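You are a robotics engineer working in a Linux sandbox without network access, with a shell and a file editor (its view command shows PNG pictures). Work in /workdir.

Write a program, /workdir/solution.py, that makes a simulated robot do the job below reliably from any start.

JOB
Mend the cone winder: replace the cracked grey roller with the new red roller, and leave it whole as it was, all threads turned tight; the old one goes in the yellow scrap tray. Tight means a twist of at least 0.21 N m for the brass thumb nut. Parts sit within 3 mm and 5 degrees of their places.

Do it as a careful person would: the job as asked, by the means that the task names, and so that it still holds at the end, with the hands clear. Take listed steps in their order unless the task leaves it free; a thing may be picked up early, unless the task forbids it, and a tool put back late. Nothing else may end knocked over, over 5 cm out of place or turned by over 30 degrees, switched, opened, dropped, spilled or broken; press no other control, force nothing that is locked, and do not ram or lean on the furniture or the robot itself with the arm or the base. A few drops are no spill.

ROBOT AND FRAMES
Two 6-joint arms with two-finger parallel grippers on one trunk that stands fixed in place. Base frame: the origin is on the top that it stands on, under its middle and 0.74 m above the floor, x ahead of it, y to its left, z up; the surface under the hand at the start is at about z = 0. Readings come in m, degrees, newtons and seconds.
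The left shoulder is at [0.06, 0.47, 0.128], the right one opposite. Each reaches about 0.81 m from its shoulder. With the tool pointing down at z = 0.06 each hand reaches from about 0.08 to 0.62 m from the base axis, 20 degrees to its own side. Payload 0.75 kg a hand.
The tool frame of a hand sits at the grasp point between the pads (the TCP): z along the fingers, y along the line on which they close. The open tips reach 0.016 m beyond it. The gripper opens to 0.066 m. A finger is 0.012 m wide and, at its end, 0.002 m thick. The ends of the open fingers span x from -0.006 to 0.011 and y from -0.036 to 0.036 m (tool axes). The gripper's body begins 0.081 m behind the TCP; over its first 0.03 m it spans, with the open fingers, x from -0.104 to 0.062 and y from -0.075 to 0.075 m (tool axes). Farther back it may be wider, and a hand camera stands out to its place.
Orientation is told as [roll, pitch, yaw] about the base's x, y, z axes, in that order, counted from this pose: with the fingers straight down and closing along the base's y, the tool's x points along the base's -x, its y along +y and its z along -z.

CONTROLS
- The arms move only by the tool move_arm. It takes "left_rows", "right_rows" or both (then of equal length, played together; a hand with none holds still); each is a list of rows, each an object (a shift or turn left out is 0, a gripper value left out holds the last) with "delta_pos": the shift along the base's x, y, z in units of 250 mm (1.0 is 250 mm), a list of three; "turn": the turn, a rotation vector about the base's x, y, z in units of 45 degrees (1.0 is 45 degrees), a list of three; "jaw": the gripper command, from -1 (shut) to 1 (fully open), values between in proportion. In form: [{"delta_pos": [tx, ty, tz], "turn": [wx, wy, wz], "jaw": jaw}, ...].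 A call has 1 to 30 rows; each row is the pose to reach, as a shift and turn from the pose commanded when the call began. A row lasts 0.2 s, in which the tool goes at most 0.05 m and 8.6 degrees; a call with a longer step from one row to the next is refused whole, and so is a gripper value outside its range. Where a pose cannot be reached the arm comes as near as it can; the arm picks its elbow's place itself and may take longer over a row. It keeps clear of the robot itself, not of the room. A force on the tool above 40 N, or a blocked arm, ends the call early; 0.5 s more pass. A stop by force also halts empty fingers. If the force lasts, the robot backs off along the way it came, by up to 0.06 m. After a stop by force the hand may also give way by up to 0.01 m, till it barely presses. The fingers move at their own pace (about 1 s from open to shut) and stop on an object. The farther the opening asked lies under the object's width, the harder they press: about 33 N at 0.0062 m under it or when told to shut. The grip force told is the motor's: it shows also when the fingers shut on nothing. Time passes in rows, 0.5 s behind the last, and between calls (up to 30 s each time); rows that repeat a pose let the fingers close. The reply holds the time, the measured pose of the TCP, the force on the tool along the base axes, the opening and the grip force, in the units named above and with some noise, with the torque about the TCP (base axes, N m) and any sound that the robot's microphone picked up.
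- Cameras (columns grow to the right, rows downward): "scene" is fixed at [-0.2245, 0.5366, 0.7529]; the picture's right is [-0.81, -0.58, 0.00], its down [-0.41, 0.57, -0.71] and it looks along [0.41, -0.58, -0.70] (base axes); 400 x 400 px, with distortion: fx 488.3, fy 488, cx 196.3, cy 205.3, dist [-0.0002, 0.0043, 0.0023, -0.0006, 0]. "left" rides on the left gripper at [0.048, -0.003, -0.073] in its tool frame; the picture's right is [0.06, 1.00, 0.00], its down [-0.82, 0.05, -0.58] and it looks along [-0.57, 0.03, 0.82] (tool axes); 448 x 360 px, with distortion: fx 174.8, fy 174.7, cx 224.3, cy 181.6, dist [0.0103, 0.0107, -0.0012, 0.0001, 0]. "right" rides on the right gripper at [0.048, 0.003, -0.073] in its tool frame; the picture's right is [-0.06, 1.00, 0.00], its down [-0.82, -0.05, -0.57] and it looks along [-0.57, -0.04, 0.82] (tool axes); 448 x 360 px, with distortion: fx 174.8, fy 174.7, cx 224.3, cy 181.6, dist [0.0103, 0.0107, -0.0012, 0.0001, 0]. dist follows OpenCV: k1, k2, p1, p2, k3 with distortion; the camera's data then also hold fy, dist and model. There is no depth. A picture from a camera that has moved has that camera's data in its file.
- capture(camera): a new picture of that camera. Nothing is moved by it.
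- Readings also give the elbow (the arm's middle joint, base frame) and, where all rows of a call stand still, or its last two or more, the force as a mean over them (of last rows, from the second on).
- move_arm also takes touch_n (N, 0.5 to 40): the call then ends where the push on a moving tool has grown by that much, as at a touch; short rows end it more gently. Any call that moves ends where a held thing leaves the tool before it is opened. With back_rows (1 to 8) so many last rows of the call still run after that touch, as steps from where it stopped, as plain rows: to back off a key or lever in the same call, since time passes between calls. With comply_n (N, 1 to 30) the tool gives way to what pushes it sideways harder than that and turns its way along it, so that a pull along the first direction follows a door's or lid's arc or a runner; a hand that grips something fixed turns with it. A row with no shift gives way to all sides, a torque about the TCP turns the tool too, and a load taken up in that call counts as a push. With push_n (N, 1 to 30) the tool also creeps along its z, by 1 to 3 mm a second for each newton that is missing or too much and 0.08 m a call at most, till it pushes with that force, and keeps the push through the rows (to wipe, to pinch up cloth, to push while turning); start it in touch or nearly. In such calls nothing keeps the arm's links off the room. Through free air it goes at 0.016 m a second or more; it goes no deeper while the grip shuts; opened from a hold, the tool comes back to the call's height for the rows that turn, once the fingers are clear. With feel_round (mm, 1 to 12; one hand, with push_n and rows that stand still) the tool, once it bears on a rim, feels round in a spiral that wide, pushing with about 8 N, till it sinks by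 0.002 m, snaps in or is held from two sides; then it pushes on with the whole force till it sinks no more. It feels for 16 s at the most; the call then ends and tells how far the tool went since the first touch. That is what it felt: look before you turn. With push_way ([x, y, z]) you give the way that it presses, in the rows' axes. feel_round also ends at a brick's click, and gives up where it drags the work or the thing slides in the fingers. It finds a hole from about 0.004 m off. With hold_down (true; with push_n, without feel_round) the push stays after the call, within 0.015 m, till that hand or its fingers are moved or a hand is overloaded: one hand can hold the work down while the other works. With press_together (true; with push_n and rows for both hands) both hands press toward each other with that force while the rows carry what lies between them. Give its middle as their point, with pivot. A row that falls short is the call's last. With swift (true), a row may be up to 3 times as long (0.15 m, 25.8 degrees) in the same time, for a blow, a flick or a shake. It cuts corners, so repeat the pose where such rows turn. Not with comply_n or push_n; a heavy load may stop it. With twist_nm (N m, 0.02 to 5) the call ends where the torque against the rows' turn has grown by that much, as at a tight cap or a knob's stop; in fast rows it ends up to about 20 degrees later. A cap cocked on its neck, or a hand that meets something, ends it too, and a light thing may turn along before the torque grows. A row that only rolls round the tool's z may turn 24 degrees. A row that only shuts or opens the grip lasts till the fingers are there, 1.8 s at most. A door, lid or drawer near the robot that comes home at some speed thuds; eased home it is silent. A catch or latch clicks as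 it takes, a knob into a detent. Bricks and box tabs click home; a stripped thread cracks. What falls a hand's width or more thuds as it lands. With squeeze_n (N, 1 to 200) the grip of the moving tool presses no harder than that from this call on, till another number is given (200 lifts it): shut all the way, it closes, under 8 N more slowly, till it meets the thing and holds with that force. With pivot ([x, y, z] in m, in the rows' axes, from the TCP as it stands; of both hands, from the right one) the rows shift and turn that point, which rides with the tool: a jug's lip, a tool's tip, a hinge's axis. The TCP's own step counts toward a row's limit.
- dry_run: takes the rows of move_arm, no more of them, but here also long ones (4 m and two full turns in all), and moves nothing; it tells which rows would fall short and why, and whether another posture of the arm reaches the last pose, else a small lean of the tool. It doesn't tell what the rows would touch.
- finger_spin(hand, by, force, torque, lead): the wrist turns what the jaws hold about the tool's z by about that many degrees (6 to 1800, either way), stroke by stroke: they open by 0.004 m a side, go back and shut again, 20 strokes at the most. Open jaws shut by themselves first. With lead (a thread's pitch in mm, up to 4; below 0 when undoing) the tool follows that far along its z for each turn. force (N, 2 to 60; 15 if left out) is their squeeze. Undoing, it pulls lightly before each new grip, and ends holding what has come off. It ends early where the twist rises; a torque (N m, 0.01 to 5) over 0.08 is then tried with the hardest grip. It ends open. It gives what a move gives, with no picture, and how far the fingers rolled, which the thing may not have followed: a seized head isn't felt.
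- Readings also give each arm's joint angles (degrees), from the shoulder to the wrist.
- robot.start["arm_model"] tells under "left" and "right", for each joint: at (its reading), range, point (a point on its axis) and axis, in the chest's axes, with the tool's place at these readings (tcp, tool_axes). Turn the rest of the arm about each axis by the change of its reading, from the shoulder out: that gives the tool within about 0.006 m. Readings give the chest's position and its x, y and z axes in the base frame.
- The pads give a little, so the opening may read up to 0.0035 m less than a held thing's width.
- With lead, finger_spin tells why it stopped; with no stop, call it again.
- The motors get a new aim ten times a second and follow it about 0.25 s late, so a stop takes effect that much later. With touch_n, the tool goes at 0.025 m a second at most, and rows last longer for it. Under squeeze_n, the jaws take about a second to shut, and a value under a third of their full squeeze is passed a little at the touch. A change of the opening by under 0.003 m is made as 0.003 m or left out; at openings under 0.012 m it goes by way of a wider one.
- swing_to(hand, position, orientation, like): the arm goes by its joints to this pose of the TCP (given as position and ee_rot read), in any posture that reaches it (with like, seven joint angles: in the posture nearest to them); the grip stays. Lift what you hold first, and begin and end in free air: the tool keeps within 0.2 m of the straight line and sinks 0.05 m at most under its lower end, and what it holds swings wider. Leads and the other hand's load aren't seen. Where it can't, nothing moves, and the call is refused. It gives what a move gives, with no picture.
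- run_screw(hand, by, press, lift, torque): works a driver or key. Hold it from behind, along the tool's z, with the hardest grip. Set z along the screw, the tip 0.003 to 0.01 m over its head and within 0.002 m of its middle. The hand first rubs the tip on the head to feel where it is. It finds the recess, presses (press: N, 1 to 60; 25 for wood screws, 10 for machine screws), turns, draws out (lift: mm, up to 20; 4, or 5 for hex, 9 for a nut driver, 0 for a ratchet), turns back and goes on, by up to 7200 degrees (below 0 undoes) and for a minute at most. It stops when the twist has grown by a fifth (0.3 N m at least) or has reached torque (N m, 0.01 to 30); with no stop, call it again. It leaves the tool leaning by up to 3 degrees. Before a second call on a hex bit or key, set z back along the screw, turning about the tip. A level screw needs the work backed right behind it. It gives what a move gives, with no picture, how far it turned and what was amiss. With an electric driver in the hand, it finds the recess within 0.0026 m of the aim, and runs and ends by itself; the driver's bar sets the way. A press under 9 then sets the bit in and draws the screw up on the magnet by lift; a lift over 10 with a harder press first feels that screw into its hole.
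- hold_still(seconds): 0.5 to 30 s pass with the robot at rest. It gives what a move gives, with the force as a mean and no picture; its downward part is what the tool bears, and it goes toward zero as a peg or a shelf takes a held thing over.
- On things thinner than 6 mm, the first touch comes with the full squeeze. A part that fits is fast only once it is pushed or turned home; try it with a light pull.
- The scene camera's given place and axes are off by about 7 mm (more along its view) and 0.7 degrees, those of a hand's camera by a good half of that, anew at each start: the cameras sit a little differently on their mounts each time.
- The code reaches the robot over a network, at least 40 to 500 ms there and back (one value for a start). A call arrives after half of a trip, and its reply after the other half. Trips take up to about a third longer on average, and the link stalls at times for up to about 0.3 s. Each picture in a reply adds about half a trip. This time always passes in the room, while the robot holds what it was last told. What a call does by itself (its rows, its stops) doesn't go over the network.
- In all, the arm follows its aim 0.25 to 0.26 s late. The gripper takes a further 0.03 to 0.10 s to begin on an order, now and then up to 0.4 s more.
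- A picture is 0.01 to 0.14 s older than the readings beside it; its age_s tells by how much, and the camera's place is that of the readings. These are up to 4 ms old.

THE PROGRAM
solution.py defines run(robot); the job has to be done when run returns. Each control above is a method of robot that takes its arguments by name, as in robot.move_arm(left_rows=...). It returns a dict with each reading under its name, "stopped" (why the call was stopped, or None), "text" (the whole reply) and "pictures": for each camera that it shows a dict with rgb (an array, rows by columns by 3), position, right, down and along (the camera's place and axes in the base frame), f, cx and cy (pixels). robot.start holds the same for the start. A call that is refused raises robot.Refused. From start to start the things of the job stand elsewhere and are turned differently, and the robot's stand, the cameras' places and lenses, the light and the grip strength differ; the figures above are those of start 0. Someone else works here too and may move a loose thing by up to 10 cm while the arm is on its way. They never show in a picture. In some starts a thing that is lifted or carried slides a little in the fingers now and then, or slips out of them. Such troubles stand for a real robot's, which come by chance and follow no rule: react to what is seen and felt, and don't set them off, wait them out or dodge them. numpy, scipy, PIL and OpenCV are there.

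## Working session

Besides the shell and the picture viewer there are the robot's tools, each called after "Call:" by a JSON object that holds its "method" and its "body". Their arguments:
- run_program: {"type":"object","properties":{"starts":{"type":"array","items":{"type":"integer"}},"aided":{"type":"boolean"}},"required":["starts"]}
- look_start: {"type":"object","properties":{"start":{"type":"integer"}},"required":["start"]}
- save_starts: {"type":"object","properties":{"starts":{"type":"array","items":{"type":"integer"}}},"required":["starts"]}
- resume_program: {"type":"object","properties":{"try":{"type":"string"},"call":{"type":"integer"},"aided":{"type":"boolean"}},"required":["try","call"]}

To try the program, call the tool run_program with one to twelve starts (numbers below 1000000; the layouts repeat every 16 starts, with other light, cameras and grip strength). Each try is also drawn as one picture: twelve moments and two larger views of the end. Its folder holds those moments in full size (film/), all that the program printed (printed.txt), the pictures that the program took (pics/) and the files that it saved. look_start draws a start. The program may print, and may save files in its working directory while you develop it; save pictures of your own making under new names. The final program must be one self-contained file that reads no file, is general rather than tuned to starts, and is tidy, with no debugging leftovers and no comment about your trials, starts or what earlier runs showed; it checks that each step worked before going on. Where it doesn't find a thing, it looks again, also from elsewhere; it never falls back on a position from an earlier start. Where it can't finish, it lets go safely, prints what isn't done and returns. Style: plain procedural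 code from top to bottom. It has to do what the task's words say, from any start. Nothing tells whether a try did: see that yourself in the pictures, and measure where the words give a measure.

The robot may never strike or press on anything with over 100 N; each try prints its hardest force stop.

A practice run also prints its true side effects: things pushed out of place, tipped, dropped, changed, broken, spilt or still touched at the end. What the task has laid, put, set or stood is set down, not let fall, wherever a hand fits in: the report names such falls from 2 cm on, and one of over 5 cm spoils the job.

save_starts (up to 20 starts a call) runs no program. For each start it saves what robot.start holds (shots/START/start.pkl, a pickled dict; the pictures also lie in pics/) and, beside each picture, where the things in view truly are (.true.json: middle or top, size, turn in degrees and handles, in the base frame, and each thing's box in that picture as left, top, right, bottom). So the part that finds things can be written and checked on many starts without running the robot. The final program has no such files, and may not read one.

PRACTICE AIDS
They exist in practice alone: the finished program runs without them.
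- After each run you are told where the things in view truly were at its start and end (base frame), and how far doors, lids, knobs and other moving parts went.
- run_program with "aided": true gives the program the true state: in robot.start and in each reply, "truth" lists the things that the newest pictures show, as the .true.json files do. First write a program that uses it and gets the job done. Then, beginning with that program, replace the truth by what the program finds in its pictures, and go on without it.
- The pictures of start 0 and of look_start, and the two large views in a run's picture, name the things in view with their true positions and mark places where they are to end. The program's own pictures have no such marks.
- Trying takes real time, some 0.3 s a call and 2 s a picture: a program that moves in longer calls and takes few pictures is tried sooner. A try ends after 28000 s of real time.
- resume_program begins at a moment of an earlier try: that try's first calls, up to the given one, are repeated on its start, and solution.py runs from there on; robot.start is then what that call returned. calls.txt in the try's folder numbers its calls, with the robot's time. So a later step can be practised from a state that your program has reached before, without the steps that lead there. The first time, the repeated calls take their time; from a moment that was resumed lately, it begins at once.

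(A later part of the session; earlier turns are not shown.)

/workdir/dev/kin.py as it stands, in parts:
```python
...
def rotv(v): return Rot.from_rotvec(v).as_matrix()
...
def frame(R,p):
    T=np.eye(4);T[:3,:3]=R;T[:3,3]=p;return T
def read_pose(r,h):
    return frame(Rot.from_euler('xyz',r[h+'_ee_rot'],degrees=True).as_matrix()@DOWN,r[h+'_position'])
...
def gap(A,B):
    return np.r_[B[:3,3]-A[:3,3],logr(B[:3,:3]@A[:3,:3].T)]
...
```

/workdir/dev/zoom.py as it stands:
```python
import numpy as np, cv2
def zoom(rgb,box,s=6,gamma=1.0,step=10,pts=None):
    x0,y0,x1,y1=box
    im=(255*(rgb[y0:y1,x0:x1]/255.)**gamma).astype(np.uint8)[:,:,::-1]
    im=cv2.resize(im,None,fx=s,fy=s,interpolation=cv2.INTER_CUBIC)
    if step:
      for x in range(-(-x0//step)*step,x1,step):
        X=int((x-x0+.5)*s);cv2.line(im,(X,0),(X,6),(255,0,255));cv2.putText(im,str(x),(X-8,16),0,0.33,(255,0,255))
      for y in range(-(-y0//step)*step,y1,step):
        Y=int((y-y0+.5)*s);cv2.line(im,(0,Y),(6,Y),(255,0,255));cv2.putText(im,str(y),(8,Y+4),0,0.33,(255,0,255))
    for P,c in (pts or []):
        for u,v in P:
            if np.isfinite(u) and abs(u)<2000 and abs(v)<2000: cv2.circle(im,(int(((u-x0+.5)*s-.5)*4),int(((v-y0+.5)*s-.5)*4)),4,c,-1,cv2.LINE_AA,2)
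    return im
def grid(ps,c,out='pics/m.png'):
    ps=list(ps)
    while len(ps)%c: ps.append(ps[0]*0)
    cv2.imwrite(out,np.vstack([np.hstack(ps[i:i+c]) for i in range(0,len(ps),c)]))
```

View /workdir/pics/m.png

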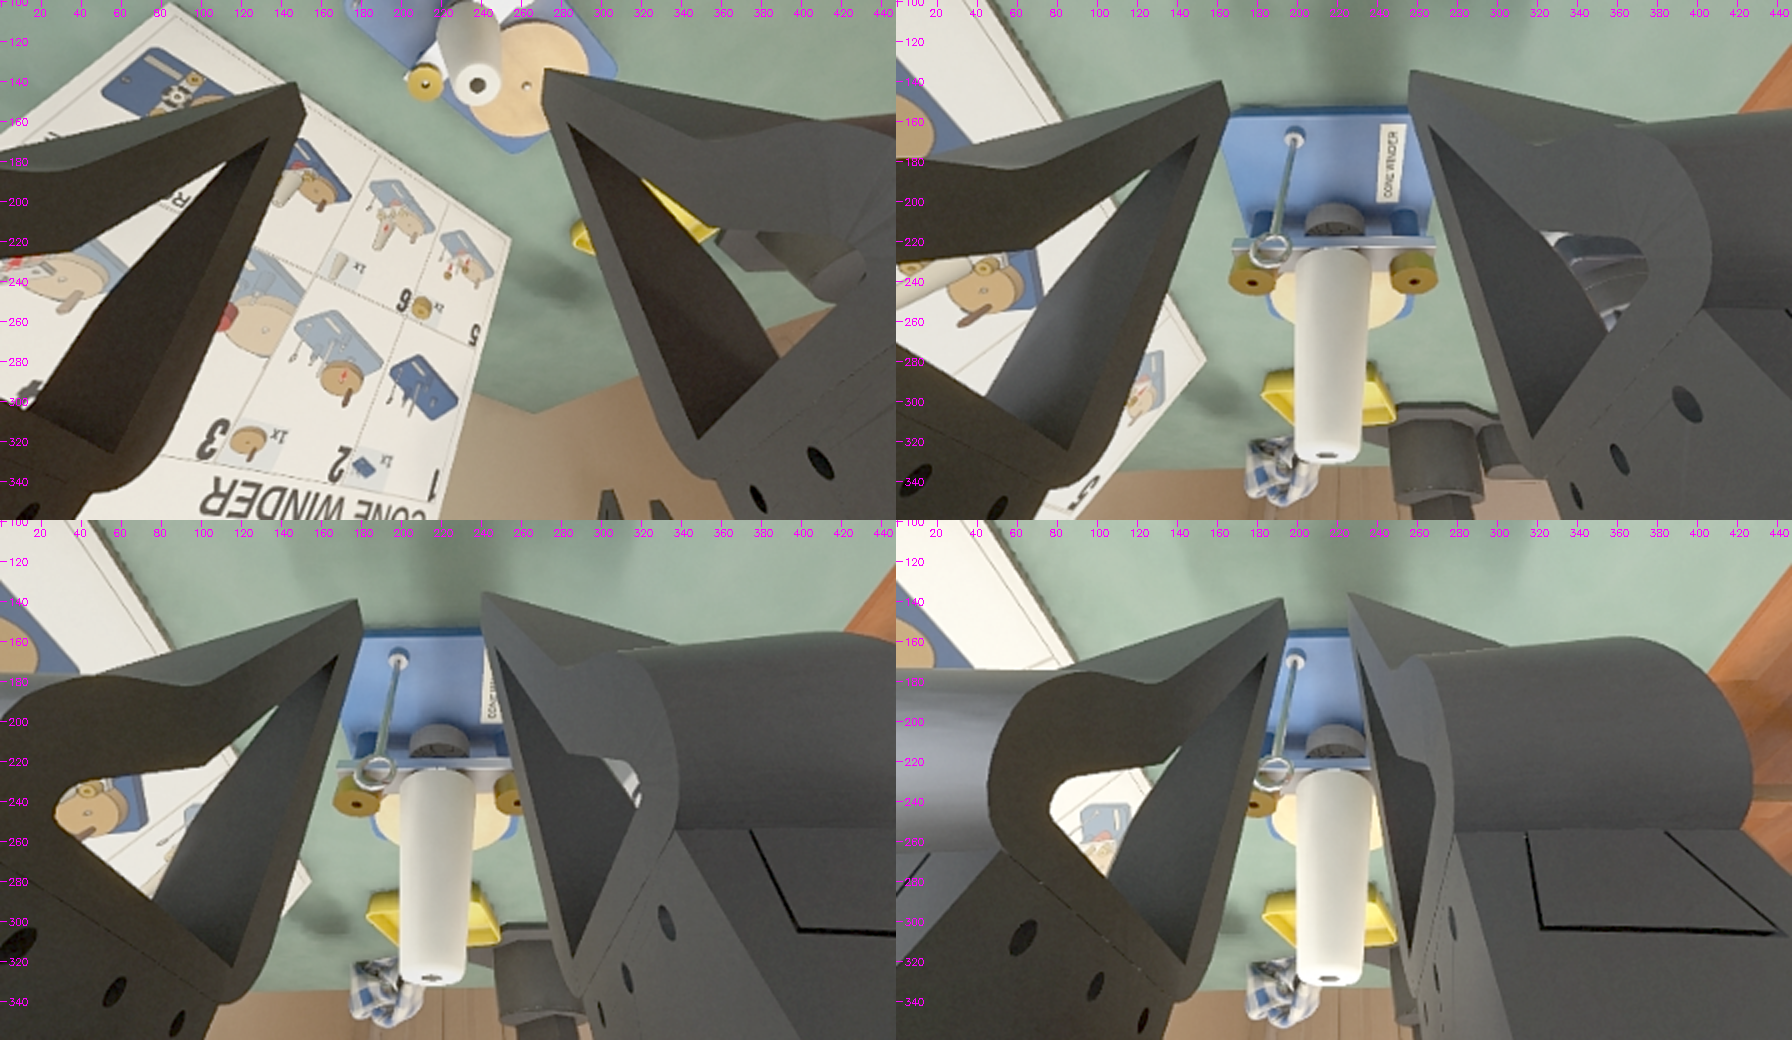

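```bash
cd /workdir; cat > dev/vis.py <<'EOF'
import numpy as np, cv2
from kin import *
def cam_pose(pic):
    U,_,Vt=np.linalg.svd(np.array([pic['right'],pic['down'],pic['along']]).T)
    return frame(U@Vt,pic['position'])
def inv(T): return frame(T[:3,:3].T,-T[:3,:3].T@T[:3,3])
def app(T,P): return np.asarray(P)@T[:3,:3].T+T[:3,3]
def twist(x): return frame(rotv(x[3:]),x[:3])
def project(pic,C,P):
    Q=(np.asarray(P)-C[:3,3])@C[:3,:3]
    z=np.maximum(Q[...,2],1e-3);x=np.clip(Q[...,0]/z,-3,3);y=np.clip(Q[...,1]/z,-3,3)
    k1,k2,p1,p2,k3=pic['dist'];r=x*x+y*y;g=1+r*(k1+r*(k2+r*k3))
    return np.stack([pic['cx']+pic['f']*(x*g+2*p1*x*y+p2*(r+2*x*x)),pic['cy']+pic['fy']*(y*g+p1*(r+2*y*y)+2*p2*x*y)],-1)
def rays(pic,C,uv):
    K=np.array([[pic['f'],0,pic['cx']],[0,pic['fy'],pic['cy']],[0,0,1.]])
    n=cv2.undistortPoints(np.asarray(uv,float).reshape(-1,1,2),K,np.asarray(pic['dist'],float)).reshape(-1,2)
    return np.c_[n,np.ones(len(n))]@C[:3,:3].T
def on_plane(pic,C,uv,z,axis=2):
    d=rays(pic,C,uv);return C[:3,3]+d*((z-C[axis,3])/d[:,axis])[:,None]
def profile(img,uv,n,s,wide=(-1,0,1)):
    t=n[:,::-1]*[1,-1];out=0
    for w in wide:
        P=((uv+w*t)[:,None]+s[None,:,None]*n[:,None]).astype(np.float32)
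        out=out+cv2.remap(img,P[...,0],P[...,1],cv2.INTER_LINEAR,borderMode=cv2.BORDER_REPLICATE)
    return out/len(wide)
def peak(g,s,prior=None):
    i=np.clip(np.argmax(g if prior is None else g*prior,1),1,g.shape[1]-2);k=np.arange(len(g))
    a,b,c=g[k,i-1],g[k,i],g[k,i+1]
    return s[i]+np.clip(0.5*(a-c)/np.minimum(a-2*b+c,-1e-9),-1,1)*(s[1]-s[0]),b
EOF
cat > dev/fing.py <<'EOF'
import sys;sys.path.insert(0,'dev')
from vis import *; from zoom import *
import pickle
from scipy.optimize import least_squares
from scipy.ndimage import gaussian_filter1d
groups=[]
for i in range(16):
    s=pickle.load(open(f'shots/{i}/start.pkl','rb'))
    for h in ['left','right']:
        M=inv(read_pose(s,h))@cam_pose(s['pictures'][h])
        pics=[(s['pictures'][h],s[h+'_gripper_width'])]
        if h=='right' and i in(8,13):
            st,L,P=pickle.load(open(f'runs/006_start{i}/log.pkl','rb'))
            pics+=[(P[k][1],P[k][0]['right_gripper_width']) for k in (9,12,13,16)]
        groups.append((i,h,M,pics))
print(groups[0][2],groups[1][2],groups[3][2])
p=groups[17][3][1][0]
print(on_plane(p,groups[17][2],[[148,140],[152,156],[80,322],[0,175]],-0.033,1)*1000)
print(on_plane(p,groups[17][2],[[272,133],[270,150],[332,320],[400,158]],0.033,1)*1000)
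for i in range(0,32,3): print({k:groups[i][3][0][0][k] for k in ['f','fy','cx','cy','dist']})
EOF
python3 dev/fing.py
```

```text
[[ 0.06 -0.82 -0.57  0.05]
 [ 1.    0.05  0.04 -0.  ]
 [-0.   -0.58  0.82 -0.07]
 [ 0.    0.    0.    1.  ]] [[-0.06 -0.82 -0.57  0.05]
 [ 1.   -0.05 -0.03  0.  ]
 [ 0.   -0.57  0.82 -0.07]
 [ 0.    0.    0.    1.  ]] [[-0.06 -0.82 -0.57  0.05]
 [ 1.   -0.05 -0.03  0.  ]
 [ 0.   -0.57  0.82 -0.07]
 [ 0.    0.    0.    1.  ]]
[[ 19.3  -33.     2.42]
 [ 11.95 -33.     1.18]
 [ -0.85 -33.   -57.72]
 [ 33.77 -33.   -48.99]]
[[  3.81  33.    43.9 ]
 [ -9.15  33.    44.74]
 [-23.04  33.   -51.99]
 [ 30.73  33.   -44.89]]
{'f': 174.8, 'fy': 174.7, 'cx': 224.3, 'cy': 181.6, 'dist': array([ 0.01,  0.01, -0.  ,  0.  ,  0.  ])}
{'f': 174.8, 'fy': 174.7, 'cx': 224.3, 'cy': 181.6, 'dist': array([ 0.01,  0.01, -0.  ,  0.  ,  0.  ])}
{'f': 174.8, 'fy': 174.7, 'cx': 224.3, 'cy': 181.6, 'dist': array([ 0.01,  0.01, -0.  ,  0.  ,  0.  ])}
{'f': 174.8, 'fy': 174.7, 'cx': 224.3, 'cy': 181.6, 'dist': array([ 0.01,  0.01, -0.  ,  0.  ,  0.  ])}
{'f': 174.8, 'fy': 174.7, 'cx': 224.3, 'cy': 181.6, 'dist': array([ 0.01,  0.01, -0.  ,  0.  ,  0.  ])}
{'f': 174.8, 'fy': 174.7, 'cx': 224.3, 'cy': 181.6, 'dist': array([ 0.01,  0.01, -0.  ,  0.  ,  0.  ])}
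{'f': 174.8, 'fy': 174.7, 'cx': 224.3, 'cy': 181.6, 'dist': array([ 0.01,  0.01, -0.  ,  0.  ,  0.  ])}
{'f': 174.8, 'fy': 174.7, 'cx': 224.3, 'cy': 181.6, 'dist': array([ 0.01,  0.01, -0.  ,  0.  ,  0.  ])}
{'f': 174.8, 'fy': 174.7, 'cx': 224.3, 'cy': 181.6, 'dist': array([ 0.01,  0.01, -0.  ,  0.  ,  0.  ])}
{'f': 174.8, 'fy': 174.7, 'cx': 224.3, 'cy': 181.6, 'dist': array([ 0.01,  0.01, -0.  ,  0.  ,  0.  ])}
{'f': 174.8, 'fy': 174.7, 'cx': 224.3, 'cy': 181.6, 'dist': array([ 0.01,  0.01, -0.  ,  0.  ,  0.  ])}
```

```bash
cd /workdir; cat >> dev/fing.py <<'EOF'
def fpts(g,w):
    # g: far x0, far slope, near x0, near slope, y0 (mm), y slope
    P=[];N=[]
    for sd in(-1,1):
        d=np.linspace(0.003,0.058,22);y=lambda d:sd*(w/2+g[4]*1e-3+g[5]*d)
        P.append(np.c_[g[0]*1e-3+g[1]*d,y(d),0.016-d]);N.append(np.tile([-sd*g[1],0,sd],(22,1)))
        d=np.linspace(0.003,0.040,16)
        P.append(np.c_[g[2]*1e-3+g[3]*d,y(d),0.016-d]);N.append(np.tile([sd*g[3],0,-sd],(16,1)))
        x=(g[0]+(g[2]-g[0])*np.linspace(0.2,0.8,5))*1e-3
        P.append(np.c_[x,y(x*0),x*0+0.016]);N.append(np.tile([sd,0,0],(5,1)))
    return np.vstack(P),np.vstack(N)
M=groups[17][2]
def res(x):
    C=M.copy();C[:3,3]+=x[:3]*1e-3;o=[]
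    for w,uv,sd,px in [(0.0659,(148,140),-1,x[3]),(0.0659,(152,156),-1,-6),(0.0659,(272,133),1,x[3]),(0.0659,(270,150),1,-6),(0.0331,(178,139),-1,x[3]),(0.0331,(240,135),1,x[3])]:
        o+=list(project(p,C,[px*1e-3,sd*w/2,0.016])-uv)
    return o
f=least_squares(res,[0,0,0,6.]);print(f.x,f.fun)
C=M.copy();C[:3,3]+=f.x[:3]*1e-3
print(on_plane(p,C,[[148,140],[152,156],[80,322],[0,175]],-0.033,1)*1000)
print(on_plane(p,C,[[272,133],[270,150],[332,320],[400,158]],0.033,1)*1000)
EOF
python3 dev/fing.py | tail -9
```

```text
[-10.62   7.11  -0.38   3.34] [-0.58  0.34  0.66  0.12 -0.25  0.14  0.11 -0.32 -0.13 -0.34  0.23  0.05]
[[  3.19 -33.    16.87]
 [ -5.61 -33.    15.39]
 [-20.93 -33.   -55.12]
 [ 20.5  -33.   -44.66]]
[[  3.51  33.    15.72]
 [ -6.36  33.    16.36]
 [-16.94  33.   -57.35]
 [ 24.03  33.   -51.94]]
```

```bash
cd /workdir; python3 - <<'EOF'
s=open('dev/fing.py').read()
s=s[:s.index('print(groups[0][2]')]+s[s.index('def fpts'):s.index('M=groups[17][2]')]+'''
def lum(p): return np.log(p['rgb'].astype(np.float32).mean(2)+20)
def normals(p,C,P,N):
    uv=project(p,C,P);return uv
def fedges(g,w):
    P=[];T=[]
    for sd in(-1,1):
        y=lambda d:sd*(w/2+g[4]*1e-3+g[5]*d)
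        d=np.linspace(0.003,0.058,22);P.append(np.c_[g[0]*1e-3+g[1]*d,y(d),0.016+g[6]*1e-3-d]);T.append(np.tile([sd*g[1],0,-sd],(22,1)))
        d=np.linspace(0.003,0.040,16);P.append(np.c_[g[2]*1e-3+g[3]*d,y(d),0.016+g[6]*1e-3-d]);T.append(np.tile([-sd*g[3],0,sd],(16,1)))
        x=(g[0]+(g[2]-g[0])*np.linspace(0.2,0.8,5))*1e-3
        P.append(np.c_[x,y(x*0),x*0+0.016+g[6]*1e-3]);T.append(np.tile([-sd,0,0],(5,1)))
    return np.vstack(P),np.vstack(T)
def uvn(p,C,P,T):
    uv=project(p,C,P);t=project(p,C,P+T*1e-4)-uv;t/=np.linalg.norm(t,axis=-1,keepdims=True)
    return uv,t[...,::-1]*[-1,1]
g=np.array([-6,-0.18,3.4,0.29,0,0,0.]);X=[]
def camof(M,x):
    C=M.copy();C[:3,3]+=x[:3]*1e-3;C[:3,:3]=rotv(np.radians(x[3:]))@C[:3,:3];return C
for i,h,M,pics in groups:
    p,w=pics[0];P,T=fedges(g,w);L=cv2.GaussianBlur(lum(p),(0,0),1.5)
    gx=cv2.Sobel(L,-1,1,0);gy=cv2.Sobel(L,-1,0,1)
    G=np.mgrid[-20:12:1.,-14:14.1:1,-14:14.1:1].reshape(3,-1).T
    uv,n=uvn(p,M,P,T);U=project(p,M,P[None]-G[:,None]*1e-3).astype(np.float32)
    sc=np.clip(cv2.remap(gx,U[...,0],U[...,1],1)*n[:,0]+cv2.remap(gy,U[...,0],U[...,1],1)*n[:,1],-1,1).mean(1)
    X.append(np.r_[G[sc.argmax()],0,0,0]);
X=np.array(X)
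for it in range(4):
    obs=[]
    for k,(i,h,M,pics) in enumerate(groups):
        for p,w in pics:
            P,T=fedges(g,w);uv,n=uvn(p,camof(M,X[k]),P,T);s=np.arange(-4,4.1,0.25) if it<2 else np.arange(-2.5,2.6,0.25)
            pr=profile(p['rgb'].astype(np.float32).mean(2),uv,n,s);d,b=peak(gaussian_filter1d(pr,3,axis=1,order=1,mode='nearest')*4,s)
            ok=(b>4)&(uv[:,0]>4)&(uv[:,0]<444)&(uv[:,1]<356)
            obs.append((k,p,w,uv+d[:,None]*n,n,ok))
    def res(z):
        g=z[:7];X=z[7:].reshape(-1,6);o=[(X[:,:3]/4).ravel()*0.3,(X[:,3:]/0.3).ravel()*0.3]
        for k,p,w,q,n,ok in obs:
            o.append((((project(p,camof(groups[k][2],X[k]),fedges(g,w)[0])-q)*n).sum(1))[ok])
        return np.concatenate(o)
    f=least_squares(res,np.r_[g,X.ravel()],loss='soft_l1',f_scale=0.5,max_nfev=12,x_scale=np.r_[1,.02,1,.02,1,.02,1,np.tile([1,1,1,.3,.3,.3],32)])
    g=f.x[:7];X=f.x[7:].reshape(-1,6);print(g.round(4).tolist(),np.median(np.abs(f.fun[192:])),np.std(f.fun[192:]))
print(X,X.std(0))
ims=[]
for k in (0,3,17,27):
    p,w=groups[k][3][0];ims.append(zoom(p['rgb'],(100,120,350,260),3,0.6,0,[(project(p,camof(groups[k][2],X[k]),fedges(g,w)[0]),(0,0,255))]))
grid(ims,2)
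'''
open('dev/fing.py','w').write(s)
EOF
time python3 dev/fing.py
```

```text
[-2.1217, -0.2616, 8.2558, 0.3104, 0.5576, 0.0494, 1.6654] 0.1386406207941432 0.8189164442437032
[-2.8303, -0.2998, 7.7644, 0.3081, 1.0168, 0.0695, 2.9118] 0.1283898106158495 0.5895818694656304
[-3.2765, -0.3022, 7.3663, 0.3084, 1.3469, 0.0713, 3.7951] 0.12602366115409397 0.4240931212413357
[-3.4656, -0.2988, 7.2178, 0.3089, 1.4752, 0.0694, 4.1459] 0.12680382434381426 0.4276300731241771
[[ 0.05 -1.07 -0.91 -0.37  0.37 -0.21]
 [-0.06 -1.45  0.88  0.04 -0.18  0.13]
 [ 4.68  1.28 -6.66 -0.26  0.36 -0.48]
 [ 4.04  6.09 -4.17  0.04  0.2   1.3 ]
 [ 0.61  0.87  1.85  0.09  0.08  0.02]
 [ 0.36 -5.12  7.81 -0.64  0.43 -2.21]
 [ 1.51  2.31 -5.08 -1.17  0.18 -0.51]
 [-1.02  0.24  5.07 -0.08 -0.08  0.47]
 [ 1.49 -1.96 -4.06 -0.24  0.26 -0.92]
 [ 5.93 -2.79 -8.72  0.34  0.55  0.34]
 [ 2.86 -1.9  -2.69 -0.28  0.41 -0.26]
 [ 2.01  0.57 -2.57 -0.22  0.33  0.29]
 [-0.04  3.52 -0.52  0.03  0.02  0.19]
 [-0.53  2.05 -4.87 -0.   -0.6   0.17]
 [-1.   -2.03  0.62 -0.56 -0.01 -0.67]
 [-0.16 -1.29 -5.59 -0.02 -0.53  0.13]
 [-0.95 -1.56 -4.44 -0.28 -0.77 -0.41]
 [-3.67  7.56  0.54 -0.11 -1.04  0.09]
 [-0.91 -1.7  -3.46 -0.19 -0.42 -0.23]
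 [ 3.94 -2.86  0.63 -0.38  0.55  0.53]
 [-0.41 -3.21 -2.61 -0.5  -0.81 -0.41]
 [-0.72 -1.27  5.1  -0.32  0.11  0.19]
 [-0.31 -0.47 -0.36  0.03 -0.22 -0.62]
 [-0.39 -1.67  7.67  0.14  0.22 -0.15]
 [-0.87 -1.55  4.85  0.09  0.36 -0.43]
 [ 0.33 -0.01 -4.76 -0.05 -0.13  0.36]
 [-0.9  -0.53  4.82  0.21 -0.09 -0.31]
 [-3.09 -3.63  7.79 -0.62  0.4  -1.9 ]
 [-3.35 -3.16  1.7  -0.09 -0.34 -0.5 ]
 [ 0.4  -5.54  5.68 -0.32  0.17 -1.91]
 [-5.02  1.6   3.86 -0.26 -1.5  -0.36]
 [-3.51  4.26  5.35 -0.61 -0.29  0.14]] [2.4  2.9  4.59 0.3  0.48 0.71]
real	0m51.901s
user	0m57.221s
sys	0m1.231s
```

View /workdir/pics/m.png

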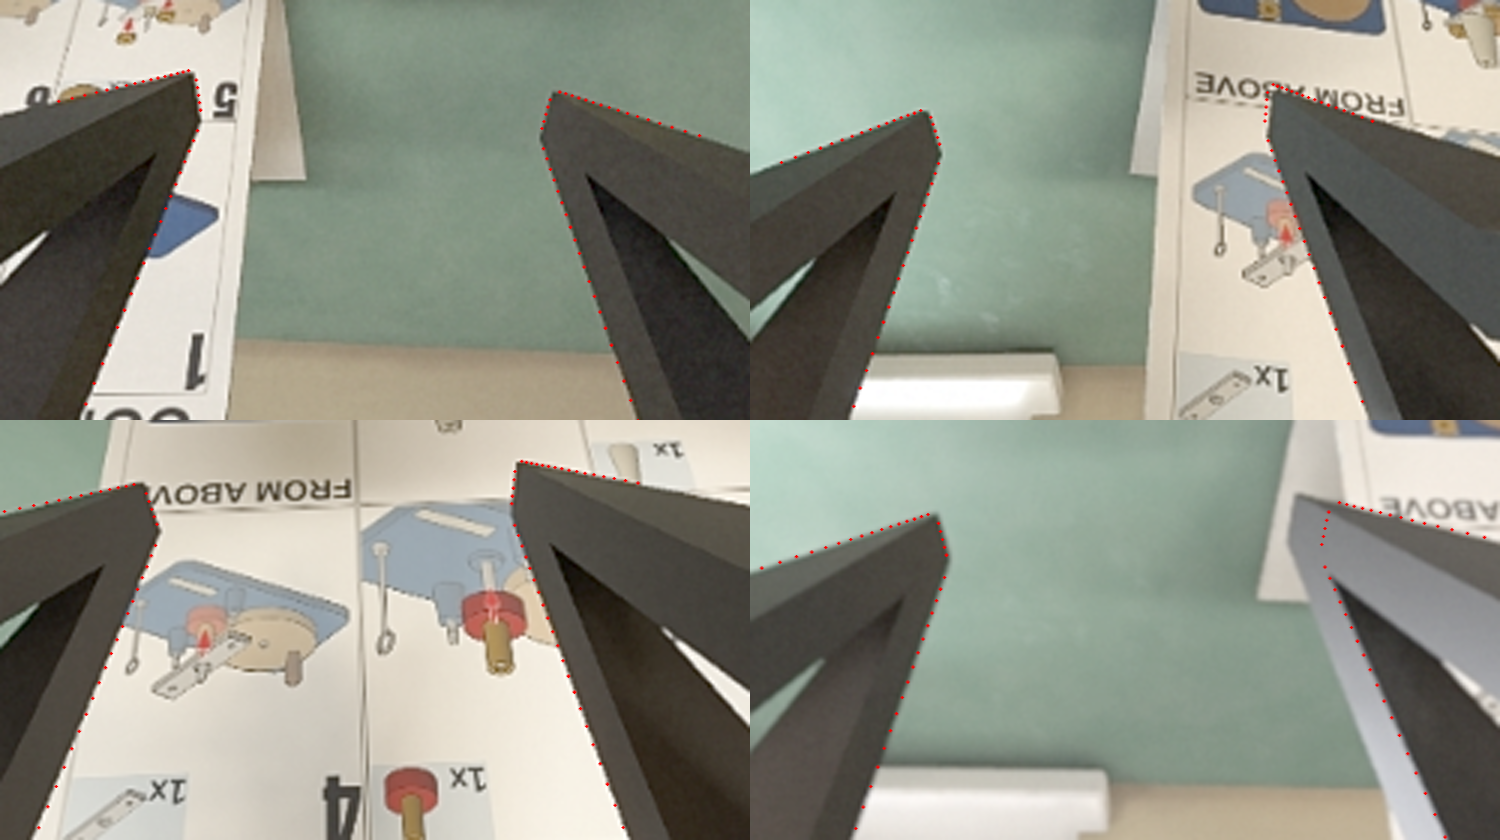

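```bash
cd /workdir; python3 -c "
import sys;sys.path.insert(0,'dev')
from zoom import *
import pickle
st,L,P=pickle.load(open('runs/006_start8/log.pkl','rb'))
grid([zoom(P[3][1]['rgb'],(150,75,290,250),6,0.8),zoom(P[0][1]['rgb'],(140,115,290,290),6,0.7)[:,:840]],2)
"
```

```text
(no output)
```

View /workdir/pics/m.png

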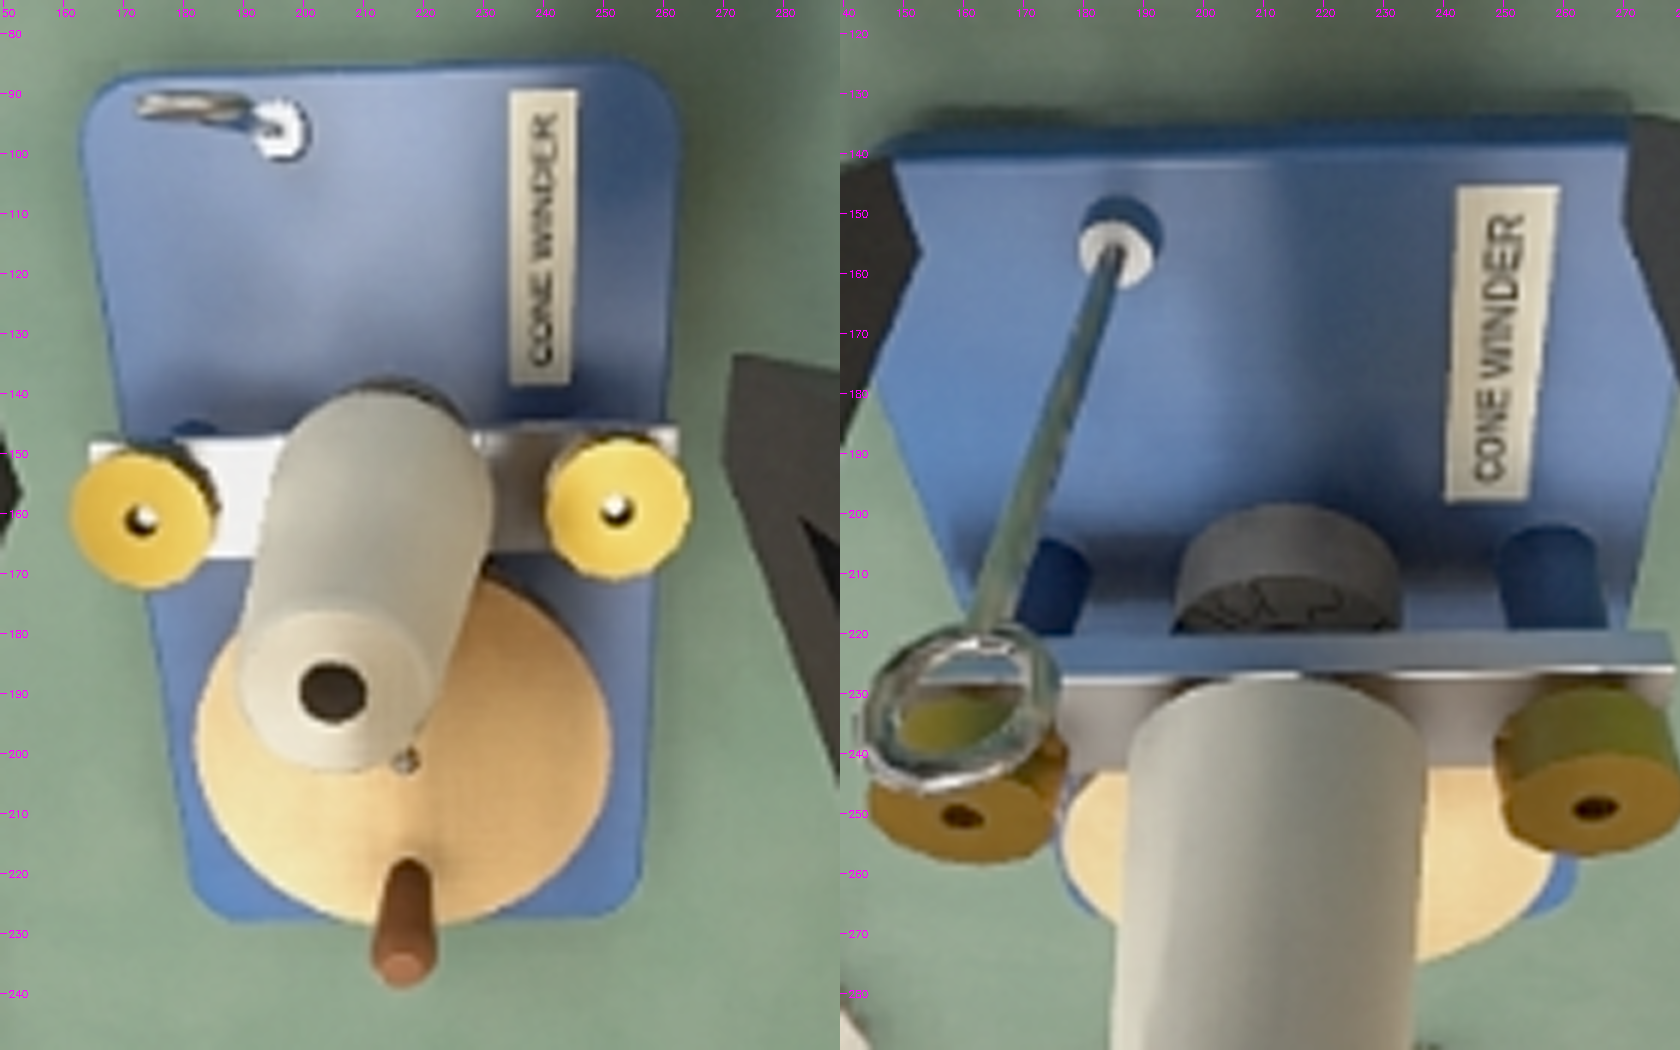

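```bash
cd /workdir; cat > dev/pnp.py <<'EOF'
import sys;sys.path.insert(0,'dev')
from vis import *; from zoom import *
import pickle
from scipy.optimize import least_squares
st,L,P=pickle.load(open('runs/006_start8/log.pkl','rb'))
W=frame(rotv([0,0,np.radians(-92)]),[0.165,-0.020,0])
def solve(p,pts):
    C0=inv(W)@cam_pose(p)
    f=least_squares(lambda x:np.r_[(project(p,C0@twist(x),np.array([a for a,b in pts]))-[b for a,b in pts]).ravel(),x[:3]*30,x[3:]*3],np.zeros(6));print(f.x[:3]*1e3,np.degrees(f.x[3:]),f.fun[:-6])
    return C0@twist(f.x)
p=P[3][1]
C=solve(p,[((0,.047,.063),(173.5,161)),((0,-.047,.063),(252.3,159.3)),((0,0,.141),(205,190)),((-.073,0,.036),(217,201.5)),((0.013,0.061,.048),(164.7,148.3)),((0.013,-0.061,.048),(262.5,146))])
print(on_plane(p,C,[(234.3,89.7),(245.7,89.4),(244.3,138.5),(234.3,138.6),(196,96),(210,85),(166,130),(261,130),(190,228)],0.014)*1000)
print(on_plane(p,C,[(182,200),(251.5,200),(217,229)],0.034)*1000,on_plane(p,C,[(216.5,235.5)],0.068)*1000)
p=P[0][1]
C=solve(p,[((0,.047,.063),(160,250.7)),((0,-.047,.063),(265.3,249)),((0.013,-0.061,.048),(278,226)),((0.075,-.031,.014),(242.3,145.7)),((0.02,-.044,.014),(254,198))])
print(on_plane(p,C,[(242.3,145.7),(259.3,145.5),(254,198),(240.5,198)],0.014)*1000)
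EOF
python3 dev/pnp.py
```

```text
[20.85  5.15  4.52] [-4.03 -1.45 -0.61] [ 0.34  0.32 -0.1   0.32  0.01 -0.02 -0.11  0.13 -0.12 -0.35 -0.04 -0.39]
[[  76.97  -27.71   14.  ]
 [  76.85  -42.06   14.  ]
 [  15.98  -41.5    14.  ]
 [  16.21  -27.44   14.  ]
 [  71.28   21.47   14.  ]
 [  83.04    2.68   14.  ]
 [  30.26   67.34   14.  ]
 [  26.9   -64.21   14.  ]
 [-139.65   52.49   14.  ]]
[[ -70.38   53.18   34.  ]
 [ -72.25  -52.25   34.  ]
 [-126.19    2.38   34.  ]] [[-109.94    0.41   68.  ]]
[26.38 24.22  2.6 ] [ 2.74 -3.24 -0.01] [-0.96  0.11 -0.52  0.06  0.59 -0.82 -0.03  1.76  1.12 -1.3 ]
[[ 76.63 -31.04  14.  ]
 [ 76.02 -45.88  14.  ]
 [ 18.33 -42.88  14.  ]
 [ 18.91 -28.71  14.  ]]
```

```bash
cd /workdir; cat > dev/eng.py <<'EOF'
from vis import *
from scipy.ndimage import gaussian_filter1d
def ring(x,y,r,z,n=40):
    a=np.arange(n)*2*np.pi/n;return np.c_[x+r*np.cos(a),y+r*np.sin(a),np.full(n,z)]
def slab_ring(x0,x1,y0,y1,r,z,step=0.004):
    P=[]
    cs=[(x1-r,y1-r),(x0+r,y1-r),(x0+r,y0+r),(x1-r,y0+r)]
    for k,c in enumerate(cs):
        a=np.pi/2*(k+np.linspace(0,1,7 if r>0.003 else 2));arc=np.array(c)+r*np.c_[np.cos(a),np.sin(a)];P.append(arc)
    P=np.vstack(P);return np.c_[P,np.full(len(P),z)]
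def solid(lo,hi,tone=None,crease=False): return dict(lo=lo,hi=hi,tone=tone,crease=crease)
def cyl(x,y,r0,z0,r1,z1,tone=None,crease=False): return solid(ring(x,y,r0,z0),ring(x,y,r1,z1),tone,crease)
def segments(s,eye):
    """index pairs into vstack(lo,hi) and kind: 0 top outline,1 bottom outline,2 side,3 crease"""
    lo,hi=s['lo'],s['hi'];n=len(lo);i=np.arange(n);j=(i+1)%n
    up=hi.mean(0)-lo.mean(0)
    side=(np.cross(lo[j]-lo,hi-lo)*(eye-lo)).sum(1)>0
    top=up@(eye-hi[0])>0;bot=up@(eye-lo[0])<0
    S=[np.c_[i+n,j+n,0*i][side!=top],np.c_[i,j,0*i+1][side!=bot],np.c_[j,j+n,0*i+2][side!=side[j]]]
    if s['crease'] and top: S.append(np.c_[i+n,j+n,0*i+3][side])
    return np.vstack(S)
def samples(pic,C,s,gap=3.0):
    V=np.vstack([s['lo'],s['hi']]);U=project(pic,C,V);S=segments(s,C[:3,3])
    L=np.minimum(np.linalg.norm(U[S[:,1]]-U[S[:,0]],axis=1),600);cum=np.r_[0,np.cumsum(L)]
    at=np.arange(gap/2,cum[-1],gap);k=np.searchsorted(cum,at)-1;t=(at-cum[k])/L[k]
    a,b,kind=S[k].T;P=V[a]+(V[b]-V[a])*t[:,None];uv=project(pic,C,P)
    d=project(pic,C,P+(V[b]-V[a])*1e-3)-uv;n=d[:,::-1]*[1,-1];n/=np.linalg.norm(n,axis=1)[:,None]+1e-12
    mid=np.where((kind==3)[:,None],project(pic,C,s['hi'].mean(0)),project(pic,C,V.mean(0)))
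    n*=np.sign(((uv-mid)*n).sum(1))[:,None]
    return P,uv,n,kind,(a,b,t),U
def fill(mask,U,grow=2):
    H=cv2.convexHull(np.clip(np.round(U),-3000,3000).astype(np.int32));cv2.fillConvexPoly(mask,H,1)
    if grow: cv2.polylines(mask,[H],True,1,2*grow+1)
def find_edge(img,uv,n,tone,reach):
    s=np.arange(-reach-3,reach+3.01,0.5);pr=profile(img,uv,n,s)
    g=gaussian_filter1d(np.log(pr+12),1.6,axis=1,order=1,mode='nearest')*2
    if isinstance(tone,str): g=np.linalg.norm(g-0.6*g.mean(2,keepdims=True),axis=2)
    else: g=-g@np.array(tone,float)
    d,strength=peak(g,s,np.exp(-0.5*(s/(1.2*reach))**2)*(np.abs(s)<=reach))
    s2=np.arange(-2.5,2.51,0.5);pr=profile(img,uv+d[:,None]*n,n,s2)
    a=pr[:,:2].mean(1);b=pr[:,-2:].mean(1);c=a-b
    t=((pr[:,2:-2]-b[:,None])*c[:,None]).sum(2)/((c*c).sum(1)[:,None]+1e-6)
    d2=np.clip(t.sum(1)*0.5-1.75,-1,1)
    return d+d2,strength
def finger_solids(w):
    out=[]
    for sd in(-1,1):
        def sec(z,x0,x1,y1): return np.array([[x0,sd*w/2,z],[x1,sd*w/2,z],[x1,sd*(w/2+y1),z],[x0,sd*(w/2+y1),z]])
        out.append(np.vstack([sec(0.019,-0.004,0.008,0.003),sec(-0.05,-0.026,0.029,0.035)]))
        out.append(np.vstack([sec(-0.05,-0.026,0.034,0.035),sec(-0.075,-0.04,0.02,0.035)]))
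    return out
EOF
cat > dev/ba.py <<'EOF'
import sys;sys.path.insert(0,'dev')
from eng import *; from zoom import *
import pickle
from scipy.optimize import least_squares
from scipy.sparse import lil_matrix
BLUE=(0,-1,1);WOOD=(0.7,0,-0.7);ANY='any'
G0=dict(px0=-138,px1=82,py=65,pr=14,pz0=2,pz1=14,lx0=16,lx1=76,ly0=-42,ly1=-28,wx=-73,wr=52,wz0=18,wz1=34,nr=14,ny=47,nz0=48,nz1=63,cr0=23,cr1=16,cz0=56,cz1=141,ch=6,gx=71,gy=22,gr=6,gz=19,bx=13,by=61,bz0=40,bz1=48)
keys=list(G0)
def model(v):
    g=type('G',(),dict(zip(keys,np.array(v)*1e-3)))
    return dict(
     hole=cyl(0,0,g.ch,g.cz1-1e-5,g.ch,g.cz1,(-.3,-.3,-.3)),
     core=cyl(0,0,g.cr0,g.cz0,g.cr1,g.cz1,ANY),
     ring=solid(slab_ring(g.gx-.002,g.gx+.002,g.gy-.011,g.gy+.011,.001,.082),slab_ring(g.gx-.002,g.gx+.002,g.gy-.011,g.gy+.011,.001,.103)),
     rod=cyl(g.gx,g.gy,.002,.03,.002,.085),
     handle=cyl(-.110,0,.007,.034,.007,.068),
     nutA=cyl(0,g.ny,g.nr,g.nz0,g.nr,g.nz1,WOOD),nutB=cyl(0,-g.ny,g.nr,g.nz0,g.nr,g.nz1,WOOD),
     bar=solid(slab_ring(-g.bx,g.bx,-g.by,g.by,.0005,g.bz0),slab_ring(-g.bx,g.bx,-g.by,g.by,.0005,g.bz1),ANY),
     roller=cyl(0,0,.02,.018,.02,.036),postA=cyl(0,.047,.009,.014,.009,.04),postB=cyl(0,-.047,.009,.014,.009,.04),
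     wheel=cyl(g.wx,0,g.wr,g.wz0,g.wr,g.wz1,WOOD),
     foot=cyl(g.gx,g.gy,g.gr,g.pz1,g.gr,g.gz,None),
     label=solid(slab_ring(g.lx0,g.lx1,g.ly0,g.ly1,.0001,g.pz1-1e-5),slab_ring(g.lx0,g.lx1,g.ly0,g.ly1,.0001,g.pz1),WOOD),
     plate=solid(slab_ring(g.px0,g.px1,-g.py,g.py,g.pr,g.pz0),slab_ring(g.px0,g.px1,-g.py,g.py,g.pr,g.pz1),BLUE))
def observe(pic,C,M,Ct,w,reach,only=None):
    img=pic['rgb'].astype(np.float32);mask=np.zeros(img.shape[:2],np.uint8);out=[]
    for F in finger_solids(w): fill(mask,project(pic,Ct,F),4)
    mask[:3]=mask[-3:]=1;mask[:,:3]=mask[:,-3:]=1
    for name,s in M.items():
        P,uv,n,kind,idx,U=samples(pic,C,s)
        if s['tone'] is not None and (only is None or name in only):
            ij=np.clip(np.round(uv).astype(int),0,[447,359]);ok=mask[ij[:,1],ij[:,0]]==0
            if ok.sum():
                d,st=find_edge(img,uv[ok],n[ok],s['tone'],reach);g=st>0.03
                out.append((name,P[ok][g],(uv[ok]+d[:,None]*n[ok])[g],n[ok][g],kind[ok][g],[i[ok][g] for i in idx]))
        if name!='label': fill(mask,U,2)
    return out
def fitpose(pic,C,M,Ct,w,sched=(20,14,8,5,3,2)):
    C0=C
    for reach in sched:
        o=observe(pic,C,M,Ct,w,reach,('plate','wheel','label') if reach>6 else None)
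        P,q,n=[np.vstack([x[k] for x in o]) for k in(1,2,3)]
        f=least_squares(lambda x:np.r_[((project(pic,C@twist(x),P)-q)*n).sum(1),gap(C0,C@twist(x))*np.r_[[30]*3,[5]*3]],np.zeros(6),loss='cauchy',f_scale=reach/5,x_scale=[.001]*3+[.01]*3,max_nfev=15)
        C=C@twist(f.x)
    return C
if __name__=='__main__':
    views=[]
    for s,W,off in [(8,frame(rotv([0,0,np.radians(-92)]),[0.165,-0.020,0]),[-3.7,7.5,0.5]),(13,frame(rotv([0,0,np.radians(-89)]),[0.184,-0.149,0]),[-3,0,5])]:
        st,L,PP=pickle.load(open(f'runs/006_start{s}/log.pkl','rb'))
        for r,p in PP[:14]:
            Ct=inv(read_pose(r,'right'))@cam_pose(p);Ct[:3,3]+=np.array(off)*1e-3
            C=inv(W)@read_pose(r,'right')@Ct
            # coarse: shift by blue correlation
            views.append([s,r,p,Ct,C,W])
    v=np.array(list(G0.values()),float);M=model(v)
    for V in views:
        s,r,p,Ct,C,W=V
        L=np.log(p['rgb']+12.);bl=np.clip((L[...,2]-L[...,1])/0.15,-1,1).astype(np.float32);wd=np.clip((L[...,0]-L[...,1]-0.05)/0.1,-1,1).astype(np.float32)
        fm=np.zeros((360,448),np.uint8)
        for F in finger_solids(r['right_gripper_width']): fill(fm,project(p,Ct,F),4)
        bl[fm>0]=0;wd[fm>0]=0
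        m=np.zeros((360,448),np.uint8);fill(m,project(p,C,np.vstack([M['plate']['lo'],M['plate']['hi']])),0)
        o=np.zeros_like(m)
        for k in('core','wheel','bar','nutA','nutB'): fill(o,project(p,C,np.vstack([M[k]['lo'],M[k]['hi']])),0)
        t=(m*(1.-o)-0.7*(cv2.dilate(m,np.ones((21,21)))-m)*(1.-o)-o*1.0).astype(np.float32)
        sc=cv2.matchTemplate(cv2.copyMakeBorder(bl,50,50,50,50,cv2.BORDER_CONSTANT,value=0),t,cv2.TM_CCORR);dy,dx=np.array(np.unravel_index(sc.argmax(),sc.shape))-50
        C=C@twist(np.r_[0,0,0,dy/175,-dx/175,0])
        V[4]=fitpose(p,C,M,Ct,r['right_gripper_width'])
    pickle.dump(views,open('dev/views.pkl','wb'))
    ims=[]
    for s,r,p,Ct,C,W in views[:12]+views[14:26]:
        o=observe(p,C,M,Ct,r['right_gripper_width'],2)
        ims.append(zoom(p['rgb'],(90,0,370,280),1,0.8,0,[(project(p,C,x[1]),(0,0,255)) for x in o]))
    grid(ims,6)
EOF
time python3 dev/ba.py
```

```text
real	0m3.647s
user	0m3.649s
sys	0m0.100s
```

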